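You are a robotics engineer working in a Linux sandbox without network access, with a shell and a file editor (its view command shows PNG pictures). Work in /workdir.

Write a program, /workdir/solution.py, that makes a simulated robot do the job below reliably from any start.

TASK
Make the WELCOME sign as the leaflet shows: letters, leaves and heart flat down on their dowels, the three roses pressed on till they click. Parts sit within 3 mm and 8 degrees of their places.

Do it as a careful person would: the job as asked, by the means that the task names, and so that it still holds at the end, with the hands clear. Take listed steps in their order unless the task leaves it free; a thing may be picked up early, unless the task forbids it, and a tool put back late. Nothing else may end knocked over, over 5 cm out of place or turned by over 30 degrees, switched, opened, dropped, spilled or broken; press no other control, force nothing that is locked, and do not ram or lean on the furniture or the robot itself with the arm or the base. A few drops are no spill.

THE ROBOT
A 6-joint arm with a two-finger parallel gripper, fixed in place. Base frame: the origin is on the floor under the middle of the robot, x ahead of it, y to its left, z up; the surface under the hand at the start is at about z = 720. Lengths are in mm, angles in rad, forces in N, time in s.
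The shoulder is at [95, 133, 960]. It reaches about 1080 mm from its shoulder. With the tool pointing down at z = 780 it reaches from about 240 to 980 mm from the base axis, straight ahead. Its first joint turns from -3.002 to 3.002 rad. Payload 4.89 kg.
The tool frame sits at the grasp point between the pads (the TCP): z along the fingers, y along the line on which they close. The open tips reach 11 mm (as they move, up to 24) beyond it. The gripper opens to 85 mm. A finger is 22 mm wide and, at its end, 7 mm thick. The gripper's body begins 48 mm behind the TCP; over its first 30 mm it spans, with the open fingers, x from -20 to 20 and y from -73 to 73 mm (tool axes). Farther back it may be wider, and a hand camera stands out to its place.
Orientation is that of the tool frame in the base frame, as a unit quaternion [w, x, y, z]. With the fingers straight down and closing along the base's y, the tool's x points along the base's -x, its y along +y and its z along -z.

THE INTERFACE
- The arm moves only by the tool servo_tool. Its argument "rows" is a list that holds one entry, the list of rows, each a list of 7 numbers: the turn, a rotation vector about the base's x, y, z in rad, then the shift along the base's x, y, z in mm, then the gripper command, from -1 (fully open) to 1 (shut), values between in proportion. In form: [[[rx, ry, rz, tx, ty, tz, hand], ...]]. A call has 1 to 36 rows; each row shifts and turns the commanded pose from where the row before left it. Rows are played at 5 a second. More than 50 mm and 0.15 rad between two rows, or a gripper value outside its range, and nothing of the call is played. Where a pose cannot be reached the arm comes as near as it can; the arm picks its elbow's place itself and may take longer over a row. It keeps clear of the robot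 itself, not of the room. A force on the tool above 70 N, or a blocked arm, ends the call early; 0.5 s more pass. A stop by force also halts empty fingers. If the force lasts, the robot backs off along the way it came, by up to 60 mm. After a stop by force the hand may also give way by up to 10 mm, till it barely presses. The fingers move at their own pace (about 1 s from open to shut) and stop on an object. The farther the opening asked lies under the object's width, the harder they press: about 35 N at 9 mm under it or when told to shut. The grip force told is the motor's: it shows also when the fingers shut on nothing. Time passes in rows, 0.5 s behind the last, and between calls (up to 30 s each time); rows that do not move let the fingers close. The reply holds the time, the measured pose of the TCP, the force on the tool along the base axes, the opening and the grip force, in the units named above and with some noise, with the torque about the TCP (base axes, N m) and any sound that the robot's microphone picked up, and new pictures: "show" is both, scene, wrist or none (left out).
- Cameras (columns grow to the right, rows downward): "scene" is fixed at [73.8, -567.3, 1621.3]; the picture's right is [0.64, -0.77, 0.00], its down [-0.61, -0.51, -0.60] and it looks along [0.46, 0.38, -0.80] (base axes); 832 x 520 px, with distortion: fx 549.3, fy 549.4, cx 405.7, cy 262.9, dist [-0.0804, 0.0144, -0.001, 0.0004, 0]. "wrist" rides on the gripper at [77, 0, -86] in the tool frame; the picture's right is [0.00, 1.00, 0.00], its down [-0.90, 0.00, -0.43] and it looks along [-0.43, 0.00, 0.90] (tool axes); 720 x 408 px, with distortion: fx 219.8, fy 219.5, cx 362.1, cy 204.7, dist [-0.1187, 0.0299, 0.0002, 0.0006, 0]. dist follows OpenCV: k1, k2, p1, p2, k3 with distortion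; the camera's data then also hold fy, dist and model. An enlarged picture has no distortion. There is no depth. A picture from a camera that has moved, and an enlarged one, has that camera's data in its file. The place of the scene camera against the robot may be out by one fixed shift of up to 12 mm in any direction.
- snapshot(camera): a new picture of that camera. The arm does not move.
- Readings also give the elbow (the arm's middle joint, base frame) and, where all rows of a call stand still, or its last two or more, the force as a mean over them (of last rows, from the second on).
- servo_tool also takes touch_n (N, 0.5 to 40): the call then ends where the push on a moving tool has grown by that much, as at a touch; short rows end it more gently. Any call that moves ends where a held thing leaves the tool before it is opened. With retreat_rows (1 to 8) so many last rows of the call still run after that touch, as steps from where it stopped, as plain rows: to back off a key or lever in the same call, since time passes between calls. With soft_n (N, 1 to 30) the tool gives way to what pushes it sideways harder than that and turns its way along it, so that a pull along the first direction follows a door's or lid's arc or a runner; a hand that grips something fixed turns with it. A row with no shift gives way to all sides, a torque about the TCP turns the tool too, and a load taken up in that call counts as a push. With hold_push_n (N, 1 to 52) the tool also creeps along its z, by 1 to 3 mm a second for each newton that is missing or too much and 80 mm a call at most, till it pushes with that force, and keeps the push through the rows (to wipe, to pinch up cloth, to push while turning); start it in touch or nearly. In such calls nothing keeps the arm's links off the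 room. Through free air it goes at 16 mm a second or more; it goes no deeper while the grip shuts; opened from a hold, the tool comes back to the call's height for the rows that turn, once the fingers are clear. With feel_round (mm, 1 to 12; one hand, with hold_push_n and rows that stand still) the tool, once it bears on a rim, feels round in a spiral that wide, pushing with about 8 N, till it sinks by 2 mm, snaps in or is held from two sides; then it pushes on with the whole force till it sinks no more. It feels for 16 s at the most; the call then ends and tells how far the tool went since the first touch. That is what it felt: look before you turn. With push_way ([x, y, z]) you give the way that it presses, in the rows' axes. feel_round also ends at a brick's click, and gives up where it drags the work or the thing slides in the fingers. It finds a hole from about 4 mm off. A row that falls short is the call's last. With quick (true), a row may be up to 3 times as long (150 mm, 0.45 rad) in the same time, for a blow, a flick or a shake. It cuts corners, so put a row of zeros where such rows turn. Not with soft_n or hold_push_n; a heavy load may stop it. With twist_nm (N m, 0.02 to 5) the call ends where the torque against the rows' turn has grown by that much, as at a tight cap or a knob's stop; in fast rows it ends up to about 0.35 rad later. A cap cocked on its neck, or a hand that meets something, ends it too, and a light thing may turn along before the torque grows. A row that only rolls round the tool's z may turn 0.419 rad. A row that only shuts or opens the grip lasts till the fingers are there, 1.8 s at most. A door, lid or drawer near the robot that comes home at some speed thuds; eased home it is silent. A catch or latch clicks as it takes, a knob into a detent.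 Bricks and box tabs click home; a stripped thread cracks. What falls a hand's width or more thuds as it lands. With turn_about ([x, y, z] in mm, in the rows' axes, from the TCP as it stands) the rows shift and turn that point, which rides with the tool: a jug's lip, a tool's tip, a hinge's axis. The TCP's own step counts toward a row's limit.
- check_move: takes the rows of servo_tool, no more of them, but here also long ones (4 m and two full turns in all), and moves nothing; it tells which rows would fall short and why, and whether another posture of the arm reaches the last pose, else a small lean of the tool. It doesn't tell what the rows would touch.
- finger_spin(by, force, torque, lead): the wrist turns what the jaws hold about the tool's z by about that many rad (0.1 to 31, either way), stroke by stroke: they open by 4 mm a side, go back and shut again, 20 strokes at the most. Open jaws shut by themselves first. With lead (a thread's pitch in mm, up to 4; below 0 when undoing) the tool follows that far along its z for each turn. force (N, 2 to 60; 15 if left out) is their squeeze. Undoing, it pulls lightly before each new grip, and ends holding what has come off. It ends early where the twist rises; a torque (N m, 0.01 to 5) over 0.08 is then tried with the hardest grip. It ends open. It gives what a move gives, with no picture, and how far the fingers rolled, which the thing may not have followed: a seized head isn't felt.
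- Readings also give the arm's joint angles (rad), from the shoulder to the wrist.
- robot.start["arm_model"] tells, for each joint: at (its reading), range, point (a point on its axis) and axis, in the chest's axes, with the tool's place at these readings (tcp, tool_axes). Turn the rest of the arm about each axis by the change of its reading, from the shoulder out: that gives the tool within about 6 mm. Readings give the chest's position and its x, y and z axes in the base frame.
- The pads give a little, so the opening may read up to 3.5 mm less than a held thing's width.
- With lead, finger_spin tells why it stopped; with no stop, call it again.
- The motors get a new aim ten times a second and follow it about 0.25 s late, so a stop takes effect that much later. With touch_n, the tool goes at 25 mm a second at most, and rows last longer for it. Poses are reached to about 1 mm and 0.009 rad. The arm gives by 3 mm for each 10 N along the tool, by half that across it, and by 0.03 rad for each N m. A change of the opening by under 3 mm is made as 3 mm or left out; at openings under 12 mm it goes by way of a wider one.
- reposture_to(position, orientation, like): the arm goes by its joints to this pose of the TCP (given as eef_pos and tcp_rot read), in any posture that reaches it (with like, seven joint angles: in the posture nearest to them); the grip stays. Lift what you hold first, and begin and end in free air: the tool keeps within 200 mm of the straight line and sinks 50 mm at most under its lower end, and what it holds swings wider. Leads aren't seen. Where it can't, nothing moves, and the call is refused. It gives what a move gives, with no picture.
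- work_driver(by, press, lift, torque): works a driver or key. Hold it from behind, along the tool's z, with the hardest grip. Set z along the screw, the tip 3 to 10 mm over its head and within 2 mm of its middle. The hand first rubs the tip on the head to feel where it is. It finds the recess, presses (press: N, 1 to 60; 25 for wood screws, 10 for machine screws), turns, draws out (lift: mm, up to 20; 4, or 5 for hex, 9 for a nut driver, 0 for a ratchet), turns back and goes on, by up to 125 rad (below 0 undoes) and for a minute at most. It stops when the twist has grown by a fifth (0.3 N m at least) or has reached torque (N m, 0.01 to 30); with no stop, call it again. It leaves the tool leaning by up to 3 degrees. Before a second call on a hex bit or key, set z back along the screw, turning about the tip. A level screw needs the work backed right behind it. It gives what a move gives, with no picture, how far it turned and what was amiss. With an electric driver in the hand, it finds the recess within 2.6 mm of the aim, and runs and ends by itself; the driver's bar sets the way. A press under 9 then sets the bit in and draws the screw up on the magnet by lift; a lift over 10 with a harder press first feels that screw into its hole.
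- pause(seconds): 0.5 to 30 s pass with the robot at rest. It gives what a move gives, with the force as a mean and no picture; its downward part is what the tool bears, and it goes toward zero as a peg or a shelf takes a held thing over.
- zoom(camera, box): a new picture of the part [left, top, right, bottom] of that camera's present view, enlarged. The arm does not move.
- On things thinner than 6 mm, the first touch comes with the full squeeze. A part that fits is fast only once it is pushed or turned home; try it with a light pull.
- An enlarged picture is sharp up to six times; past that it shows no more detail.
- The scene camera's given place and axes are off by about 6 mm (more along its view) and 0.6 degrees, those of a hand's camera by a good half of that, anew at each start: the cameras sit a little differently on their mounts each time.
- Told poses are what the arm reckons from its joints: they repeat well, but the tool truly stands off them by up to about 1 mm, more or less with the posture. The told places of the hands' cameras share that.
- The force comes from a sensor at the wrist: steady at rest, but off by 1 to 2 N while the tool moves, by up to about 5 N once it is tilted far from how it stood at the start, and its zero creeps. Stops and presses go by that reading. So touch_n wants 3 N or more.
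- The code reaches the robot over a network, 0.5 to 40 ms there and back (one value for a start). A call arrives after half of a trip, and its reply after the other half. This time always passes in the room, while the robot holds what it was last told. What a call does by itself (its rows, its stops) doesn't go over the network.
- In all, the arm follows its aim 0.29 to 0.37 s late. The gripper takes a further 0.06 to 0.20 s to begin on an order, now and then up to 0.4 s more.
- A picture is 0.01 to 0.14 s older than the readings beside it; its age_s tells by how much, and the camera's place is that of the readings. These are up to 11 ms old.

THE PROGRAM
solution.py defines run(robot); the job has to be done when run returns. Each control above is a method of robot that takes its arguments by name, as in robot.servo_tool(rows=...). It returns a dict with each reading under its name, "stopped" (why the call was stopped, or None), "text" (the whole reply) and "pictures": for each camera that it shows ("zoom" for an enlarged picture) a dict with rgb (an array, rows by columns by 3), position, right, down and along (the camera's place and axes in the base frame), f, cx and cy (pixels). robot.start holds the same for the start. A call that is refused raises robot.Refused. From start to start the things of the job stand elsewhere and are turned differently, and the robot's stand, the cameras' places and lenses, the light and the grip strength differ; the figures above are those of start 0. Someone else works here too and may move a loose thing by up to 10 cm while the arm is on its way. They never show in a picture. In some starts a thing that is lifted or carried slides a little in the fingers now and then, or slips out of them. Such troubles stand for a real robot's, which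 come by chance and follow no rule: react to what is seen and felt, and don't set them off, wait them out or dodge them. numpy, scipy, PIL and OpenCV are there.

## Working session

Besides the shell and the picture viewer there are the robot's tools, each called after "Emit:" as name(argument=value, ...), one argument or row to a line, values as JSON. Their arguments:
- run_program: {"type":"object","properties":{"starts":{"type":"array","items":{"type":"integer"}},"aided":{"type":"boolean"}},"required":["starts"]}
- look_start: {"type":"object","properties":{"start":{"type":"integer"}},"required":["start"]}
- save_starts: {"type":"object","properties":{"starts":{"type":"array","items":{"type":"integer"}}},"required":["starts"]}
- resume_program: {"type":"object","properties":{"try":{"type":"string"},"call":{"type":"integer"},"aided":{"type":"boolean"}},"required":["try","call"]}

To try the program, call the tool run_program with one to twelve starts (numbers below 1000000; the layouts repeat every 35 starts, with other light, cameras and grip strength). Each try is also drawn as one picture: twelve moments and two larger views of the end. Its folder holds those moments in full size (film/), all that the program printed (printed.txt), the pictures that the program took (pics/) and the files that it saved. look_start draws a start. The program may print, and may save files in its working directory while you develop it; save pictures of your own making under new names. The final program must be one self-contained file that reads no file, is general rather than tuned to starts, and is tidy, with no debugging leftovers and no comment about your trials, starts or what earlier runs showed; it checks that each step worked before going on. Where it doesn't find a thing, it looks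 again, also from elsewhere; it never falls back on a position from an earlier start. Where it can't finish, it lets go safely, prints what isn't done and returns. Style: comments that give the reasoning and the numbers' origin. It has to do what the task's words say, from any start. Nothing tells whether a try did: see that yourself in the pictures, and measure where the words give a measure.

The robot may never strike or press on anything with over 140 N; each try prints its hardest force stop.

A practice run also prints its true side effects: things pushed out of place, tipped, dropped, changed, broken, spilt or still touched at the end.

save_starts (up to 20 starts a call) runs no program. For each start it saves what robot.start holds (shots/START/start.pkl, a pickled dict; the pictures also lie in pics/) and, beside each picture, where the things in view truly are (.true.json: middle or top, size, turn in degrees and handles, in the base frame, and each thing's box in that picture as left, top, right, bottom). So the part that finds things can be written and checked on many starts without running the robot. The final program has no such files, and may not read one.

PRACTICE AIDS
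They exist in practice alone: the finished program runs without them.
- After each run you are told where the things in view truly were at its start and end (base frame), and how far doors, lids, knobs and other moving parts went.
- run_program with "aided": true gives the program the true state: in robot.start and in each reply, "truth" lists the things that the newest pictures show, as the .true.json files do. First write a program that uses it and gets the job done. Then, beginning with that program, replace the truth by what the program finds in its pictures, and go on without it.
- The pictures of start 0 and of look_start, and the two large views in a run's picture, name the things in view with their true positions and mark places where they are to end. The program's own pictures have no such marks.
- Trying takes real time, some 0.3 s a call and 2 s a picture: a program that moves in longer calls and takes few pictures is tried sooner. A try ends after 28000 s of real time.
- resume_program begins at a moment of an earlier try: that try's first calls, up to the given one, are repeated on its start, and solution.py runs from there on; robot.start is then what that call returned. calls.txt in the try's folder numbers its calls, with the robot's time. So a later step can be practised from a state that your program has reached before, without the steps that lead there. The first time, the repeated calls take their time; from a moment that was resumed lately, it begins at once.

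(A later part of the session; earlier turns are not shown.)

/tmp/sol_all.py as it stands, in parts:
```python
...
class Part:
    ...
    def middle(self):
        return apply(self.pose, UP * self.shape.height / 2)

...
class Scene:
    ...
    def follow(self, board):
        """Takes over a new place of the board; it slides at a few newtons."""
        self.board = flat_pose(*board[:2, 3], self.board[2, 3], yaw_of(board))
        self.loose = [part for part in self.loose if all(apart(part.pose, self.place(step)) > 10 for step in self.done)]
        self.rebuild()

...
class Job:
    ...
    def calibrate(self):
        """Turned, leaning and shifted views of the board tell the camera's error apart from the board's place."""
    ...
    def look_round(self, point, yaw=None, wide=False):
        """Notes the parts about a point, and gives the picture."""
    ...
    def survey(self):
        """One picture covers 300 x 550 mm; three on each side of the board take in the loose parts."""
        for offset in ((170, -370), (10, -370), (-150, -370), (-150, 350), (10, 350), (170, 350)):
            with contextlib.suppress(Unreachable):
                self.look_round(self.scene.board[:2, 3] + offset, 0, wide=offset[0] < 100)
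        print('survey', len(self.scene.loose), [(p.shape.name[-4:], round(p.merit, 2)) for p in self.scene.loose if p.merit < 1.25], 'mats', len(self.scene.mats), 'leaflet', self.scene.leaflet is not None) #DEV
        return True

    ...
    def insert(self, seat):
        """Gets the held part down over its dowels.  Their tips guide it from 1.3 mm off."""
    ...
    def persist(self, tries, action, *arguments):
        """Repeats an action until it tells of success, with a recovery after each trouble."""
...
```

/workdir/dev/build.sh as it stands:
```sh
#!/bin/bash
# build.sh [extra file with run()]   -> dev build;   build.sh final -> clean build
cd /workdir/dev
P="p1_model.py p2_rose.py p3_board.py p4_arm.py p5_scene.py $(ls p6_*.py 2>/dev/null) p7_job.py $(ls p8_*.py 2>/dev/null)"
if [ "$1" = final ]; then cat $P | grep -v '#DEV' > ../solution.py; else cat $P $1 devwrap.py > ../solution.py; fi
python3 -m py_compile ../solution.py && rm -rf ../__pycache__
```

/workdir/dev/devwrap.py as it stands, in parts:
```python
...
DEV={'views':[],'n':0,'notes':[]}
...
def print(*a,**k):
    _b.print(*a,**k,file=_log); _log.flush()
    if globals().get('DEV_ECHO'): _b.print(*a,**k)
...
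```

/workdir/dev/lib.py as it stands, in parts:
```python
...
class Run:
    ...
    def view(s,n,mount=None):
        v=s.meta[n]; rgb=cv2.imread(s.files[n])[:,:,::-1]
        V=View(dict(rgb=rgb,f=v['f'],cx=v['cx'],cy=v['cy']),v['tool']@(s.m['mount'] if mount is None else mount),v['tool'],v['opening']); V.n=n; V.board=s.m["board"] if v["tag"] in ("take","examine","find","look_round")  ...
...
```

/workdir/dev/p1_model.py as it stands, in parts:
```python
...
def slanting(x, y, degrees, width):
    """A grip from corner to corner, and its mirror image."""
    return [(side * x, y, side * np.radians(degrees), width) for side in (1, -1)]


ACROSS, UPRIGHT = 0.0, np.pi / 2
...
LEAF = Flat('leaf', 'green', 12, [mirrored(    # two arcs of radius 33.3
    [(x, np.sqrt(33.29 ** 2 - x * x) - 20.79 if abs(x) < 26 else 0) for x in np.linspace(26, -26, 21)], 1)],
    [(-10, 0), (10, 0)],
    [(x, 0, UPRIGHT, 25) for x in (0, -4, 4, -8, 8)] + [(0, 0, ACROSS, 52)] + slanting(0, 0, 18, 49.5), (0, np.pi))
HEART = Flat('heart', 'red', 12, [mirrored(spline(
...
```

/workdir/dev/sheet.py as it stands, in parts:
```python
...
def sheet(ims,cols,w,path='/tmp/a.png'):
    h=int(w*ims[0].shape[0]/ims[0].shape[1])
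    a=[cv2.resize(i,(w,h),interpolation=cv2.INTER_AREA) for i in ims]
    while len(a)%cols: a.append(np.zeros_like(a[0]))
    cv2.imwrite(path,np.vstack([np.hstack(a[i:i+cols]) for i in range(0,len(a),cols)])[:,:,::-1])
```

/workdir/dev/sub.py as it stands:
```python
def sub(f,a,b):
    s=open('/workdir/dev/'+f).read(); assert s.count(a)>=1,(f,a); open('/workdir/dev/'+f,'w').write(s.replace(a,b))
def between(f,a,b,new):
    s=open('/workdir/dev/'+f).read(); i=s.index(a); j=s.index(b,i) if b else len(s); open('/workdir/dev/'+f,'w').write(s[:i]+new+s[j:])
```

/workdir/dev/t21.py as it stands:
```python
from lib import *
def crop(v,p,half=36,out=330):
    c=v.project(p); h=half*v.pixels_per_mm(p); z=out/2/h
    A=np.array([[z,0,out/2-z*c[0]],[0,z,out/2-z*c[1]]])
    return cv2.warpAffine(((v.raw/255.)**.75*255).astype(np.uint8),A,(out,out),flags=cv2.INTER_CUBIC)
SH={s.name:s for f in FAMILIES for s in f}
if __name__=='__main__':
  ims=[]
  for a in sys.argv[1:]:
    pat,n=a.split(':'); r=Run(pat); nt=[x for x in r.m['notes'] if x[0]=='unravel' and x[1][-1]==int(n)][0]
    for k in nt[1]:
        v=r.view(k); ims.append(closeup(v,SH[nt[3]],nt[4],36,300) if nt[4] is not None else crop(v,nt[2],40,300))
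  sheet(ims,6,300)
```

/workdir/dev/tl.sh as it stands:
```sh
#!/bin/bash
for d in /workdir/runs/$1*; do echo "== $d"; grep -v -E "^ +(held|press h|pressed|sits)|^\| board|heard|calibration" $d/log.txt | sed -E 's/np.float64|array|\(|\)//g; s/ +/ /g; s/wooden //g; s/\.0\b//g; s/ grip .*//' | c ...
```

```bash
cd /workdir/dev; ./build.sh final; for s in 51 52; do echo == $s; grep -E "^(letter|leaf|heart)|Trying|aside|risk|Traceback|Error|felt|stuck|held n" /workdir/runs/016_start$s/log.txt | sed -E 's/ at \[[^]]*\]//; s/ f [0-9]+ \[.*//; s/\| board.*//' | cut -c1-150; done
```

```text
== 51
letter W   n46 tilt 0 plan 3.9 hold 3.9 lean 0 w 70 share 1.35/0.99 shift 0.5 grip 0.3
     held n52 share 0.90 d [-0.2 -0.3 -0.4] [ 0.   0.4 -0.7] 
letter E   n68 tilt 0 plan 8.8 hold 6.7 lean 18 w 63 share 1.34/0.93 shift 0.6 grip 0.1
     held n74 share 0.95 d [-0.1  0.1 -0.3] [-0.8 -0.   4.2] 
letter L   n96 tilt 1 plan 10.9 hold 3.9 lean 1 w 62 share 1.25/0.77 shift 0.3 grip 0.0
     risk 33.50001189381519
     set aside [827. 330. 749.] 0.8 left 0 lean 0
Trying again: stopped in row 8: the held thing left the tool; the commanded pose is now the measured one
letter L   n117 tilt 0 plan 1.5 hold 0.0 lean 0 w 52 share 1.30/0.94 shift 0.2 grip 0.2
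     held n123 share 0.82 d [ 1.1 -0.2 -2.4] [-7.2  2.6 -4.9] 
     risk after measuring
     risk 14.458367198795125
     set aside [776. 198. 753.] 13.1 left 0 lean 8
letter L   n140 tilt 0 plan 1.5 hold 0.0 lean 0 w 52 share 1.34/0.91 shift 0.1 grip 0.2
     held n146 share 0.80 d [-1.  -0.3 -0.7] [-0.  -1.   0.4] 
letter C   n162 tilt 0 plan 3.9 hold 3.9 lean 0 w 51 share 1.28/0.93 shift 0.5 grip -0.5
     held n168 share 0.90 d [-0.5 -0.1  0.2] [ 0.4 -0.2  0.3] 
letter O   n184 tilt 0 plan 8.3 hold 5.5 lean 37 w 52 share 1.38/0.94 shift 0.1 grip 0.3
     held n191 share 0.92 d [-0.1 -0.2 -0.3] [1.  1.7 0.5] 
     risk after measuring
     risk 15.561617033411434
     set aside [787. 200. 753.] 8.8 left 0 lean 39
letter O   n208 tilt 0 plan 0.0 hold 0.0 lean 0 w 52 share 1.35/0.97 shift 0.2 grip 0.0
     held n214 share 0.86 d [ 6.7  0.1 -1.9] [-0.1 -4.9 -0.3] 
letter M   n230 tilt 16 plan 8.3 hold 6.7 lean 32 w 72 share 1.26/0.97 shift 0.2 grip -0.1
     held n236 share 0.86 d [-0.2  0.5 -0.5] [-0.4 -0.2 -0.1] 
letter E   n259 tilt 14 plan 12.6 hold 5.5 lean 7 w 63 share 1.17/0.81 shift 0.4 grip 0.1
     risk 26.855167722532016
     set aside [862. 181. 751.] 1.7 left 0 lean 18
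letter E   n280 tilt 1 plan 0.0 hold 0.0 lean 1 w 52 share 1.30/0.90 shift 0.2 grip 0.2
     held n286 share 0.81 d [-1.5  0.1 -0. ] [-0.2  4.   0.2] 
leaf       n302 tilt 0 plan 4.8 hold 4.8 lean 0 w 50 share 1.40/1.00 shift 0.3 grip -9.5
Trying again: the fingers closed on something else
leaf       n320 tilt 0 plan 0.0 hold 0.0 lean 0 w 25 share 1.35/0.99 shift 0.3 grip -0.2
     held n326 share 0.97 d [-0.3 -0.1 -0.7] [ 0.5  0.2 -0.3] 
leaf       n342 tilt 0 plan 4.8 hold 4.8 lean 0 w 50 share 1.41/0.99 shift 0.8 grip -10.4
Trying again: the fingers closed on something else
leaf       n360 tilt 22 plan 0.9 hold 0.0 lean 23 w 25 share 1.40/0.89 shift 0.8 grip -0.2
     held n366 share 0.90 d [ 0.6  0.1 -0.1] [-0.9 -0.7 -0.2] 
leaf       n382 tilt 0 plan 4.8 hold 4.8 lean 0 w 50 share 1.36/1.00 shift 0.7 grip -10.4
Trying again: the fingers closed on something else
leaf       n400 tilt 1 plan 0.0 hold 0.0 lean 1 w 25 share 1.40/0.97 shift 0.2 grip -0.2
     held n406 share 0.98 d [ 0.3 -0.2 -0.6] [ 0.5  1.1 -0.3] 
leaf       n422 tilt 0 plan 5.1 hold 5.1 lean 0 w 50 share 1.39/0.98 shift 0.2 grip -9.5
Trying again: the fingers closed on something else
leaf       n441 tilt 1 plan 1.4 hold 1.3 lean 6 w 25 share 1.37/0.99 shift 0.2 grip 0.6
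     held n447 share 0.95 d [ 0.7  0.9 -2.2] [ 5.4 -1.   0.4] 
leaf       n463 tilt 24 plan 7.5 hold 6.2 lean 16 w 50 share 1.45/0.89 shift 0.1 grip -9.5
Trying again: the fingers closed on something else
leaf       n481 tilt 1 plan 2.7 hold 1.2 lean 1 w 25 share 1.38/0.99 shift 0.1 grip -0.2
     held n487 share 0.95 d [-0.  -0.1 -0.6] [ 0.5  1.4 -0.1] 
leaf       n503 tilt 22 plan 9.8 hold 7.4 lean 23 w 50 share 1.41/0.98 shift 1.2 grip -10.4
Trying again: the fingers closed on something else
leaf       n523 tilt 21 plan 1.3 hold 1.0 lean 3 w 25 share 1.38/0.99 shift 0.6 grip -0.2
     held n529 share 0.93 d [ 0.6  0.1 -2.4] [-0.5 -0.4 -3.5] 
heart      n545 tilt 0 plan 3.6 hold 3.6 lean 0 w 40 share 1.45/0.97 shift 0.4 grip 0.3
     held n552 share 0.96 d [-0.3  0.9  1.9] [-1.7 -1.8  0.9] 
== 52
letter W   n46 tilt 0 plan 3.9 hold 3.9 lean 0 w 70 share 1.36/0.95 shift 0.7 grip 0.2
     held n52 share 0.91 d [-0.3  0.1 -0.6] [-0.2 -0.  -0. ] 
letter E   n74 tilt 1 plan 8.1 hold 6.4 lean 38 w 63 share 1.34/0.92 shift 0.3 grip 0.0
     held n80 share 0.83 d [0.1 0.  0.1] [-0.   0.6  0.3] 
letter L   n96 tilt 19 plan 13.7 hold 4.9 lean 17 w 62 share 1.29/0.95 shift 0.9 grip -0.1
     risk 26.943970765282913
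     set aside [504. 169. 752.] 1.4 left 0 lean 18
letter L   n116 tilt 1 plan 1.5 hold 0.0 lean 1 w 52 share 1.34/0.82 shift 0.2 grip 0.1
     held n122 share 0.79 d [ 0.2 -0.5 -0.9] [-0.6  0.8 -0.1] 
letter C   n138 tilt 0 plan 3.9 hold 3.9 lean 0 w 51 share 1.28/0.88 shift 0.6 grip -0.2
     held n144 share 0.89 d [-0.4  0.1 -0.3] [-0.9 -0.3  0.4] 
letter O   n160 tilt 17 plan 8.2 hold 5.5 lean 31 w 52 share 1.35/0.92 shift 0.3 grip 0.4
     held n166 share 0.92 d [-0.7  0.2 -0.3] [-0.4  0.7 -0.2] 
letter M   n182 tilt 0 plan 8.0 hold 6.7 lean 18 w 72 share 1.37/0.99 shift 0.0 grip -0.1
     held n188 share 0.91 d [-0.4  0.1  0.6] [0.  0.3 0. ] 
letter E   n210 tilt 0 plan 12.1 hold 5.0 lean 10 w 63 share 1.24/0.87 shift 0.5 grip 0.0
     risk 33.66005526110895
     set aside [695. 302. 750.] 1.0 left 0 lean 9
letter E   n230 tilt 1 plan 0.0 hold 0.0 lean 1 w 52 share 1.30/0.92 shift 0.3 grip 0.1
     held n236 share 0.85 d [-1.  -0.4  0.4] [-0.4  1.8  0. ] 
leaf       n252 tilt 0 plan 4.8 hold 4.8 lean 0 w 50 share 1.40/0.99 shift 0.4 grip -10.2
Trying again: the fingers closed on something else
leaf       n270 tilt 0 plan 0.0 hold 0.0 lean 0 w 25 share 1.41/0.99 shift 0.6 grip -10.6
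Trying again: the fingers closed on something else
leaf       n288 tilt 1 plan 0.0 hold 0.0 lean 0 w 25 share 1.38/0.94 shift 0.4 grip -0.1
     held n294 share 0.89 d [ 1.1 -0.2 -0.6] [-0.2 -1.1  0.3] 
leaf       n310 tilt 0 plan 4.8 hold 4.8 lean 0 w 50 share 1.36/1.00 shift 0.3 grip -10.2
Trying again: the fingers closed on something else
leaf       n328 tilt 0 plan 0.0 hold 0.0 lean 0 w 25 share 1.40/0.94 shift 0.4 grip -0.1
     held n334 share 0.91 d [ 0.7 -0.2 -0.1] [ 0.5 -0.7 -0.1] 
leaf       n351 tilt 0 plan 4.8 hold 4.8 lean 0 w 50 share 1.37/1.00 shift 0.4 grip -10.2
Trying again: the fingers closed on something else
leaf       n369 tilt 0 plan 0.0 hold 0.0 lean 0 w 25 share 1.38/0.96 shift 0.1 grip -0.1
     held n375 share 0.83 d [ 0.3 -0.2 -0.1] [-0.  -0.7 -0.2] 
leaf       n391 tilt 0 plan 4.8 hold 4.8 lean 0 w 50 share 1.27/0.99 shift 0.3 grip -10.2
Trying again: the fingers closed on something else
leaf       n411 tilt 0 plan 0.0 hold 0.0 lean 1 w 25 share 1.38/0.99 shift 0.1 grip -0.1
     held n417 share 0.95 d [0.  0.2 0.1] [-0.4  0.2 -0.1] 
leaf       n433 tilt 0 plan 6.3 hold 4.8 lean 0 w 50 share 1.38/0.98 shift 0.6 grip -9.6
Trying again: the fingers closed on something else
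leaf       n452 tilt 18 plan 0.8 hold 0.5 lean 9 w 25 share 1.41/0.95 shift 0.3 grip -0.1
     held n458 share 0.93 d [ 0.4 -0.2 -1. ] [ 0.1 -0.8  0.1] 
leaf       n474 tilt 0 plan 6.6 hold 5.1 lean 0 w 50 share 1.40/0.99 shift 0.5 grip -9.6
Trying again: the fingers closed on something else
leaf       n492 tilt 0 plan 0.0 hold 0.0 lean 1 w 25 share 1.42/0.94 shift 0.7 grip -0.1
     held n498 share 0.92 d [ 0.4 -0.1 -0.5] [ 0.8 -0.5 -0.1] 
heart      n514 tilt 0 plan 3.6 hold 3.6 lean 0 w 40 share 1.42/1.00 shift 0.4 grip 0.2
     held n520 share 0.98 d [-0.4  0.4  0.4] [-0.2  0.3 -0. ] 
```

```bash
cd /workdir/dev; sed -n '/n252 /,/n288 /p' /workdir/runs/016_start52/log.txt | cut -c1-200; python3 - <<'E'
import sys; sys.path.insert(0,'/workdir/dev')
from sub import *
sub('p1_model.py','+ [(0, 0, ACROSS, 52)] + slanting(0, 0, 18, 49.5), (0, np.pi))','+ [(0, y, ACROSS, 52) for y in (0, -7, 7)], (0, np.pi))')
E
python3 t28.py | head -7; python3 - <<'E'
import sys; sys.path.insert(0,'/workdir/dev')
from t21 import *
r=Run('016_start52'); ims=[]
tk={x[1]:x for x in r.m['notes'] if x[0]=='take'}
P=tk[270][3]
for n in r.meta:
    if 250<=n<=288: v=r.view(n); ims.append(crop(v,P[:3,3],90,300)); print(n,r.meta[n]['tag'],end='; ')
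sheet(ims,6,300)
for x in r.m['notes']:
    if x[0]=='truth' and 249<=x[1]<=288: print(x[1],[t['centre'] for t in x[2] if 'leaf' in t['name'] and 'leaflet' not in t['name'] and np.hypot(*(np.array(t['centre'][:2])-P[:2,3]))<120],end=' ')
E
```

```text
leaf       n252 at [ 662. -599.  720.] tilt 0 plan 4.8 hold 4.8 lean 0 w 50 share 1.40/0.99 shift 0.4 grip -10.2 f 0 [ 0.04 -0.6   0.1 ]
Trying again: the fingers closed on something else
   recover at [ 662.2 -599.5  787.9] opening 58.5 51.9 fallen False
   unravel n267 [ 517. -631.  726.] [('leaf', 1.41)] -> leaf 1.41 (array([ 517. , -630.5,  726. ]), 0)
leaf       n270 at [ 517. -631.  720.] tilt 0 plan 0.0 hold 0.0 lean 0 w 25 share 1.41/0.99 shift 0.6 grip -10.6 f 0 [ 0.16  0.02 -0.76]
Trying again: the fingers closed on something else
   recover at [ 516.8 -631.4  790.7] opening 34.5 51.9 fallen False
   unravel n285 [ 516. -369.  735.] [('leaf', 1.38)] -> leaf 1.38 (array([ 515.9, -369. ,  734.8]), 0)
leaf       n288 at [ 516. -369.  729.] tilt 1 plan 0.0 hold 0.0 lean 0 w 25 share 1.38/0.94 shift 0.4 grip -0.1 f 24 [0.52 0.22 0.31]
leaf 1.26 -> 1.32 [ 745.13 -360.2   726.28]
  take 277 0.87 0.4
  take 291 0.97 0.4
  take 308 0.97 0.4
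  take 325 0.89 0.6
  take 370 0.9 0.1
  plan 3.3063008801625573 52 1.7999999999999998 0.3610138405322635
252 take; 261 find; 263 examine; 265 examine; 267 examine; 270 take; 279 find; 281 examine; 283 examine; 285 examine; 288 take; 249 [[517.0, -630.0, 726.0]] 250 [[517.0, -630.0, 726.0]] 251 [[517.0, -630.0, 726.0]] 252 [[517.0, -630.0, 726.0]] 253 [[517.0, -630.0, 726.0]] 254 [[517.0, -630.0, 726.0]] 255 [[517.0, -630.0, 726.0]] 256 [[517.0, -630.0, 726.0]] 257 [[517.0, -630.0, 726.0]] 258 [[517.0, -630.0, 726.0]] 259 [[517.0, -630.0, 726.0]] 260 [[517.0, -630.0, 726.0]] 261 [[517.0, -630.0, 726.0]] 262 [[517.0, -630.0, 726.0]] 263 [[517.0, -630.0, 726.0]] 264 [[517.0, -630.0, 726.0]] 265 [[517.0, -630.0, 726.0]] 266 [[517.0, -630.0, 726.0]] 267 [[517.0, -630.0, 726.0]] 268 [[517.0, -630.0, 726.0]] 269 [[517.0, -630.0, 726.0]] 270 [[517.0, -630.0, 726.0]] 271 [[529.0, -684.0, 726.0]] 272 [[529.0, -684.0, 726.0]] 273 [[529.0, -684.0, 726.0]] 274 [[529.0, -684.0, 726.0]] 275 [[529.0, -684.0, 726.0]] 276 [[529.0, -684.0, 726.0]] 277 [[529.0, -684.0, 726.0]] 278 [[529.0, -684.0, 726.0]] 279 [[529.0, -684.0, 726.0]] 280 [[529.0, -684.0, 726.0]] 281 [[529.0, -684.0, 726.0]] 282 [[529.0, -684.0, 726.0]] 283 [[529.0, -684.0, 726.0]] 284 [[529.0, -684.0, 726.0]] 285 [[529.0, -684.0, 726.0]] 286 [[529.0, -684.0, 726.0]] 287 [[529.0, -684.0, 726.0]] 288 [[529.0, -684.0, 726.0]] 
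```

View /tmp/a.png

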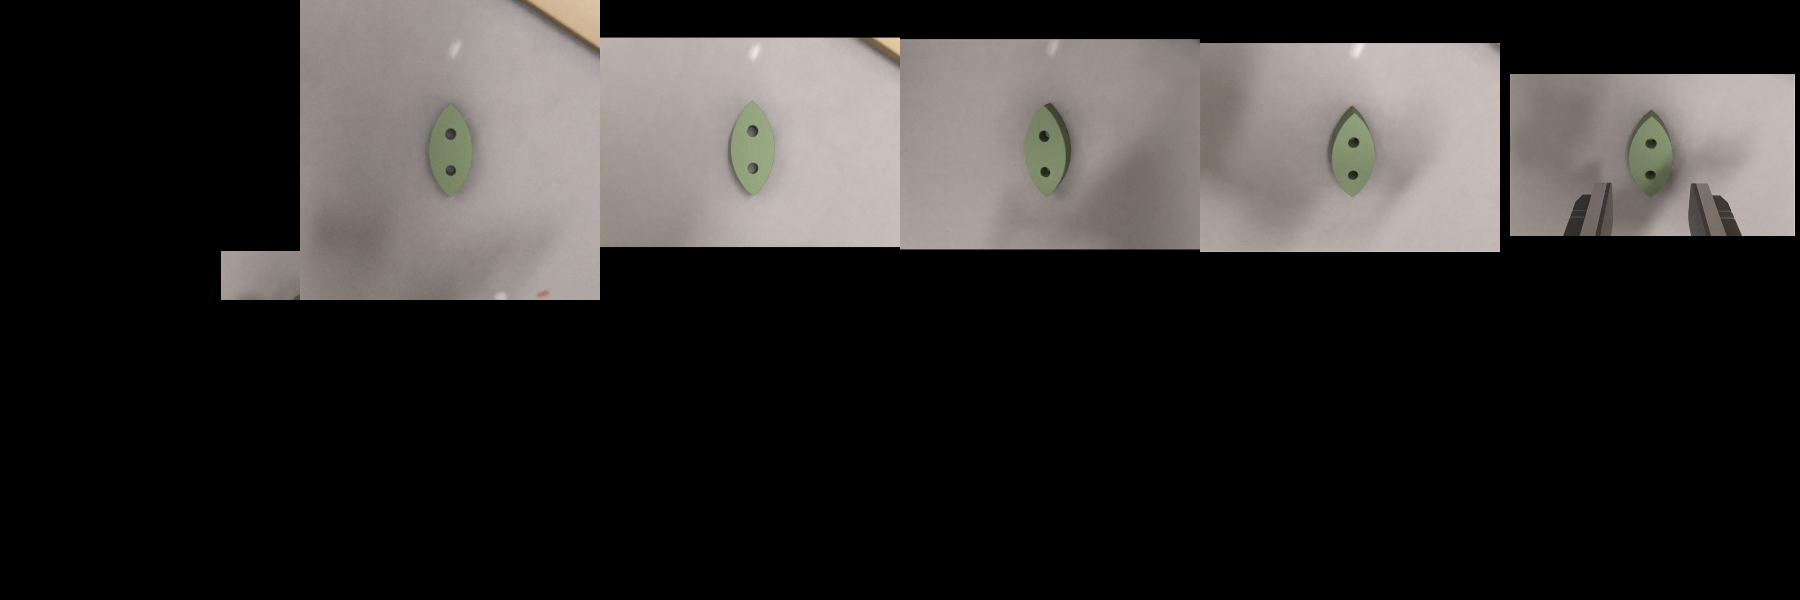

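```bash
cd /workdir/dev; cat > x_slant.py <<'E'

# dev experiment: the leaf by the rim first, then the others with the off-centre grips
_holds=holds_for; _L=copy.copy(LEAF); _L.grips=LEAF.grips[-2:]
def holds_for(shape, upset):
    job=DEV['job']
    return _holds(shape if job.tried or shape is not LEAF or DEV.get('free') else _L, upset)
def run(robot):
    job = Job(robot); DEV['job'] = job
    job.calibrate(); job.survey(); scene=job.scene; job.look_round(np.array([745,-360.]))
    scene.done|={0,2}; scene.follow(scene.board)
    scene.of_shape=lambda s:[p for p in scene.loose if p.shape is s and np.hypot(*(p.middle[:2]-[745,-360]))<30 or p.shape is s and len(job.tried)>0 and not DEV.get('rim')]
    DEV['free']=1
    for step in range(7,12):
        job.tried=[]
        ok=job.persist(5,job.attempt,step); print('RESULT',step,ok)
        if ok: scene.done.add(step)
        scene.__dict__.pop('of_shape',None); DEV['free']=0
DEV_CLOCK=2500
E
./build.sh x_slant.py; sed -n '262,268p' /workdir/runs/015_start44/calls.txt | cut -c1-120
```

```text
262 650.4 s zoom
263 652.1 s pause
264 667.0 s servo_tool
265 667.0 s zoom
266 669.5 s servo_tool
267 669.5 s zoom
268 672.0 s servo_tool
```

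Emit:
resume_program(
  try="015_start44",
  call=266,
  aided=true,
)

```text
start 44: the program ran to its end; ended at 669 s after 0 calls; force stops 0; side effects: none; picture: runs/017_start44/film.png
truly, at the start (base frame, mm): round sign board middle [619.0, -203.0, 735.0], turned -91.0 degrees; wooden letter w middle [605.0, 37.0, 736.0], turned -95.0 degrees; wooden letter e middle [448.0, 139.0, 732.0], turned 172.0 degrees; wooden letter l middle [643.0, 205.0, 736.0], turned -46.0 degrees; wooden letter c middle [825.0, 82.0, 727.0], turned 134.0 degrees; wooden letter o middle [526.0, 96.0, 736.0], turned 133.0 degrees; wooden letter m middle [539.0, 237.0, 733.0], turned -121.0 degrees; wooden letter e middle [734.0, 142.0, 736.0], turned -16.0 degrees; wooden leaf middle [759.0, -459.0, 735.0], turned -44.0 degrees; wooden leaf middle [481.0, -620.0, 733.0], turned -94.0 degrees; wooden leaf middle [742.0, -547.0, 735.0], turned 98.0 degrees; wooden leaf middle [625.0, -462.0, 735.0], turned -90.0 degrees; wooden leaf middle [571.0, -704.0, 726.0], turned 110.0 degrees; wooden leaf middle [436.0, -551.0, 726.0], turned -36.0 degrees; wooden heart middle [662.0, 121.0, 735.0], turned -82.0 degrees; large rose middle [649.0, -535.0, 742.0], turned -173.0 degrees
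truly, at the end (base frame, mm): round sign board middle [619.0, -203.0, 735.0], turned -91.0 degrees; wooden letter w middle [702.0, 148.0, 745.0], turned 128.0 degrees; wooden letter e middle [448.0, 139.0, 732.0], turned 172.0 degrees; wooden letter l middle [462.0, -509.0, 729.0], turned -161.0 degrees; wooden letter c middle [825.0, 82.0, 727.0], turned 134.0 degrees; wooden letter o middle [526.0, 96.0, 736.0], turned 133.0 degrees; wooden letter e middle [739.0, 140.0, 736.0], turned -17.0 degrees; wooden leaf middle [759.0, -459.0, 735.0], turned -44.0 degrees; wooden leaf middle [481.0, -620.0, 732.0], turned -94.0 degrees; wooden leaf middle [742.0, -547.0, 735.0], turned 98.0 degrees; wooden leaf middle [625.0, -462.0, 735.0], turned -90.0 degrees; wooden leaf middle [665.0, -405.0, 726.0], turned 133.0 degrees; wooden leaf middle [436.0, -551.0, 726.0], turned -36.0 degrees; large rose middle [649.0, -535.0, 742.0], turned -173.0 degrees; small rose middle [542.0, -612.0, 741.0], turned 177.0 degrees; small rose middle [671.0, -706.0, 732.0], turned 142.0 degrees
Traceback (most recent call last):
  File "solution.py", line 1946, in run
    try: _run(_Proxy(robot))
         ~~~~^^^^^^^^^^^^^^^
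  File "solution.py", line 1895, in run
    job = Job(robot); DEV['job'] = job
  File "solution.py", line 1321, in __init__
    self.arm, self.scene, self.wide = Arm(robot), None, []
                                      ~~~^^^^^^^
  File "solution.py", line 640, in __init__
    self.lens = robot.start['pictures']['wrist']
                ~~~~~~~~~~~~~~~~~~~~~~~^^^^^^^^^
KeyError: 'wrist'

real 0 cpu 1 calls 0 pics 0 clock None done None
```

```bash
cd /workdir/dev; cat > x_slant.py <<'E'

# dev experiment: leaves with the off-centre grips
_holds=holds_for; _L=copy.copy(LEAF); _L.grips=LEAF.grips[-2:]
def holds_for(shape, upset):
    job=DEV['job']
    return _holds(shape if job.tried or shape is not LEAF else _L, upset)
DEV_STEPS=list(range(7,13))
E
./build.sh x_slant.py
```

```text
(no output)
```

Emit:
run_program(
  starts=[53,54],
  aided=true,
)

```text
start 53: the program ran to its end; ended at 488 s after 249 calls; force stops 0; side effects: none; picture: runs/018_start53/film.png
truly, at the start (base frame, mm): round sign board middle [740.0, -15.0, 735.0], turned -90.0 degrees; wooden letter w middle [701.0, 244.0, 736.0], turned -96.0 degrees; wooden letter e middle [857.0, 305.0, 732.0], turned -5.0 degrees; wooden letter l middle [799.0, 407.0, 736.0], turned -18.0 degrees; wooden letter c middle [980.0, 345.0, 727.0], turned 5.0 degrees; wooden letter o middle [613.0, 383.0, 736.0], turned -72.0 degrees; wooden letter m middle [540.0, 257.0, 733.0], turned -55.0 degrees; wooden letter e middle [778.0, 234.0, 736.0], turned -131.0 degrees; wooden leaf middle [899.0, -260.0, 726.0], turned 19.0 degrees; wooden leaf middle [890.0, -344.0, 726.0], turned 24.0 degrees; wooden leaf middle [713.0, -510.0, 726.0], turned 152.0 degrees; wooden leaf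 middle [705.0, -267.0, 735.0], turned -91.0 degrees; wooden leaf middle [523.0, -288.0, 726.0], turned -102.0 degrees; wooden leaf middle [557.0, -370.0, 733.0], turned -28.0 degrees; wooden heart middle [703.0, 317.0, 735.0], turned -93.0 degrees; large rose middle [768.0, -334.0, 742.0], turned -61.0 degrees
truly, at the end (base frame, mm): round sign board middle [740.0, -15.0, 735.0], turned -90.0 degrees; wooden letter e middle [857.0, 305.0, 732.0], turned -5.0 degrees; wooden letter m middle [540.0, 257.0, 733.0], turned -55.0 degrees; wooden leaf middle [628.0, 45.0, 747.0], turned 78.0 degrees; wooden leaf middle [828.0, -127.0, 747.0], turned 66.0 degrees; wooden leaf middle [828.0, 98.0, 747.0], turned 115.0 degrees; wooden leaf middle [658.0, -130.0, 747.0], turned 132.0 degrees; wooden leaf middle [628.0, -76.0, 747.0], turned 102.0 degrees; large rose middle [768.0, -334.0, 742.0], turned -61.0 degrees; small rose middle [763.0, -408.0, 741.0], turned 68.0 degrees; small rose middle [585.0, -513.0, 732.0], turned -71.0 degrees; flower board middle [705.0, -340.0, 724.0], turned -90.0 degrees; sign leaflet middle [1054.0, -35.0, 853.0], turned -89.0 degrees
real 660 cpu 77 calls 249 pics 87 clock 488.0 done 6

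start 54: the program ran to its end; ended at 371 s after 207 calls; force stops 0; side effects: none; picture: runs/018_start54/film.png
truly, at the start (base frame, mm): round sign board middle [667.0, -112.0, 735.0], turned -93.0 degrees; wooden letter w middle [645.0, 148.0, 736.0], turned -95.0 degrees; wooden letter e middle [871.0, 181.0, 727.0], turned -9.0 degrees; wooden letter l middle [493.0, 226.0, 733.0], turned -166.0 degrees; wooden letter c middle [771.0, 192.0, 736.0], turned 160.0 degrees; wooden letter o middle [577.0, 262.0, 736.0], turned 180.0 degrees; wooden letter m middle [644.0, 294.0, 736.0], turned -93.0 degrees; wooden letter e middle [488.0, 137.0, 733.0], turned -84.0 degrees; wooden leaf middle [867.0, -428.0, 726.0], turned 20.0 degrees; wooden leaf middle [574.0, -555.0, 733.0], turned 173.0 degrees; wooden leaf middle [609.0, -619.0, 726.0], turned -116.0 degrees; wooden leaf middle [655.0, -367.0, 735.0], turned -91.0 degrees; wooden leaf middle [781.0, -520.0, 735.0], turned 44.0 degrees; wooden leaf middle [509.0, -514.0, 732.0], turned -78.0 degrees; wooden heart middle [645.0, 221.0, 735.0], turned -92.0 degrees; large rose middle [655.0, -440.0, 742.0], turned 0.0 degrees
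truly, at the end (base frame, mm): round sign board middle [667.0, -112.0, 735.0], turned -93.0 degrees; wooden letter w middle [645.0, 148.0, 736.0], turned -95.0 degrees; wooden letter e middle [871.0, 181.0, 727.0], turned -9.0 degrees; wooden letter l middle [493.0, 226.0, 733.0], turned -166.0 degrees; wooden letter c middle [771.0, 192.0, 736.0], turned 160.0 degrees; wooden letter o middle [577.0, 262.0, 736.0], turned 180.0 degrees; wooden letter m middle [644.0, 294.0, 736.0], turned -93.0 degrees; wooden letter e middle [488.0, 137.0, 733.0], turned -84.0 degrees; wooden leaf middle [579.0, -223.0, 747.0], turned -50.0 degrees; wooden leaf middle [558.0, -47.0, 747.0], turned 75.0 degrees; wooden leaf middle [750.0, -228.0, 747.0], turned -116.0 degrees; wooden leaf middle [761.0, -4.0, 747.0], turned 112.0 degrees; wooden leaf middle [590.0, 7.0, 747.0], turned -135.0 degrees; wooden leaf middle [552.0, -166.0, 747.0], turned -80.0 degrees; wooden heart middle [645.0, 221.0, 735.0], turned -92.0 degrees; large rose middle [655.0, -440.0, 742.0], turned 0.0 degrees
real 536 cpu 58 calls 207 pics 76 clock 370.5 done 6
```

```bash
cd /workdir/dev; ./build.sh final; for s in 53 54; do echo == $s; grep -E "^(letter|leaf|heart)|Trying|aside|risk|Traceback|Error|felt|stuck|held n" /workdir/runs/018_start$s/log.txt | sed -E 's/ at \[[^]]*\]//; s/ f [0-9]+ \[.*//; s/\| board.*//' | cut -c1-150; done
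```

```text
== 53
leaf       n46 tilt 0 plan 0.0 hold 0.0 lean 0 w 52 share 1.36/1.00 shift 0.5 grip 0.0
     held n52 share 0.93 d [ 0.3  0.2 -0.2] [ 0.7  0.8 -0.4] 
leaf       n69 tilt 0 plan 0.0 hold 0.0 lean 0 w 52 share 1.44/1.00 shift 0.9 grip 0.0
     held n75 share 0.87 d [ 0.3 -0.4 -1. ] [-0.   0.6 -0.3] 
leaf       n91 tilt 0 plan 0.0 hold 0.0 lean 0 w 52 share 1.41/0.98 shift 0.5 grip 0.0
     held n97 share 0.99 d [ 0.3 -1.  -0.9] [-0.6 -0.   0.1] 
leaf       n113 tilt 0 plan 0.0 hold 0.0 lean 0 w 52 share 1.40/1.00 shift 0.6 grip 0.0
     held n119 share 0.90 d [ 0.3  0.  -0.4] [-0.4 -0.5  0.2] 
leaf       n135 tilt 18 plan 4.0 hold 2.6 lean 24 w 52 share 1.44/0.97 shift 0.4 grip -13.2
Trying again: the fingers closed on something else
leaf       n153 tilt 1 plan 0.0 hold 0.0 lean 1 w 25 share 1.36/0.99 shift 0.6 grip -0.2
Trying again: stopped in row 16: the held thing left the tool; the commanded pose is now the measured one
leaf       n174 tilt 0 plan 0.8 hold 0.5 lean 9 w 25 share 1.38/0.96 shift 0.2 grip -0.2
     held n180 share 0.92 d [-0.2  0.3 -0.2] [ 0.2 -0.8  0.2] 
leaf       n196 tilt 21 plan 4.0 hold 2.6 lean 25 w 52 share 1.45/0.96 shift 0.8 grip -9.2
Trying again: the fingers closed on something else
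leaf       n217 tilt 19 plan 1.3 hold 0.5 lean 13 w 25 share 1.38/0.95 shift 0.7 grip -0.2
     held n223 share 0.93 d [ 0.9  0.3 -1.3] [ 0.2 -0.4 -2.9] 
== 54
leaf       n46 tilt 0 plan 0.0 hold 0.0 lean 0 w 52 share 1.34/1.00 shift 0.2 grip -0.1
     held n52 share 0.88 d [ 0.5 -0.1 -0.5] [ 0.1 -0.1  0.1] 
leaf       n68 tilt 0 plan 0.0 hold 0.0 lean 0 w 52 share 1.40/0.99 shift 0.6 grip -0.1
     held n74 share 0.89 d [0.6 0.1 0.2] [-0.3  0.3 -0. ] 
leaf       n90 tilt 0 plan 0.0 hold 0.0 lean 0 w 52 share 1.43/1.00 shift 0.3 grip -0.1
     held n96 share 0.99 d [ 0.5 -0.7 -0.4] [-0.2  0.5 -0.7] 
leaf       n113 tilt 0 plan 0.8 hold 0.5 lean 9 w 52 share 1.44/0.99 shift 0.1 grip -0.1
     held n119 share 0.81 d [ 0.5 -0.4 -0.9] [-0.2  0.1 -0.2] 
leaf       n135 tilt 32 plan 3.7 hold 2.6 lean 10 w 52 share 1.45/0.55 shift 0.2 grip -13.1
Trying again: the fingers closed on something else
leaf       n153 tilt 40 plan 3.5 hold 3.0 lean 28 w 25 share 1.39/0.91 shift 1.3 grip 0.2
     held n159 share 0.91 d [ 0.5  1.  -1.2] [ 4.1 -1.3  0.3] 
leaf       n175 tilt 36 plan 3.7 hold 2.2 lean 10 w 52 share 1.45/0.94 shift 0.7 grip -0.1
     held n181 share 0.93 d [0.6 0.9 1.4] [ 1.5 -0.2 -0. ] 
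```

```bash
cd /workdir/dev; ./build.sh final; wc ../solution.py; grep -nE "DEV|view\.n\b|_tb|print\(" ../solution.py; awk 'length>130' ../solution.py | wc -l;  awk 'length>120' ../solution.py | wc -l; python3 -m pyflakes ../solution.py 2>&1 | head; ./build.sh x_all.py; cat x_all.py
```

```text
 1854 11718 93508 ../solution.py
1781:                print(f'Leaving this step for later: {trouble}.')
1784:                print(f'Trying again: {trouble}')
1851:        print(f'Giving up: {error!r}')
1854:    print(f'Not done: {"; ".join(left)}.' if left else 'The sign is made.')
1
16
python3.13: No module named pyflakes
```

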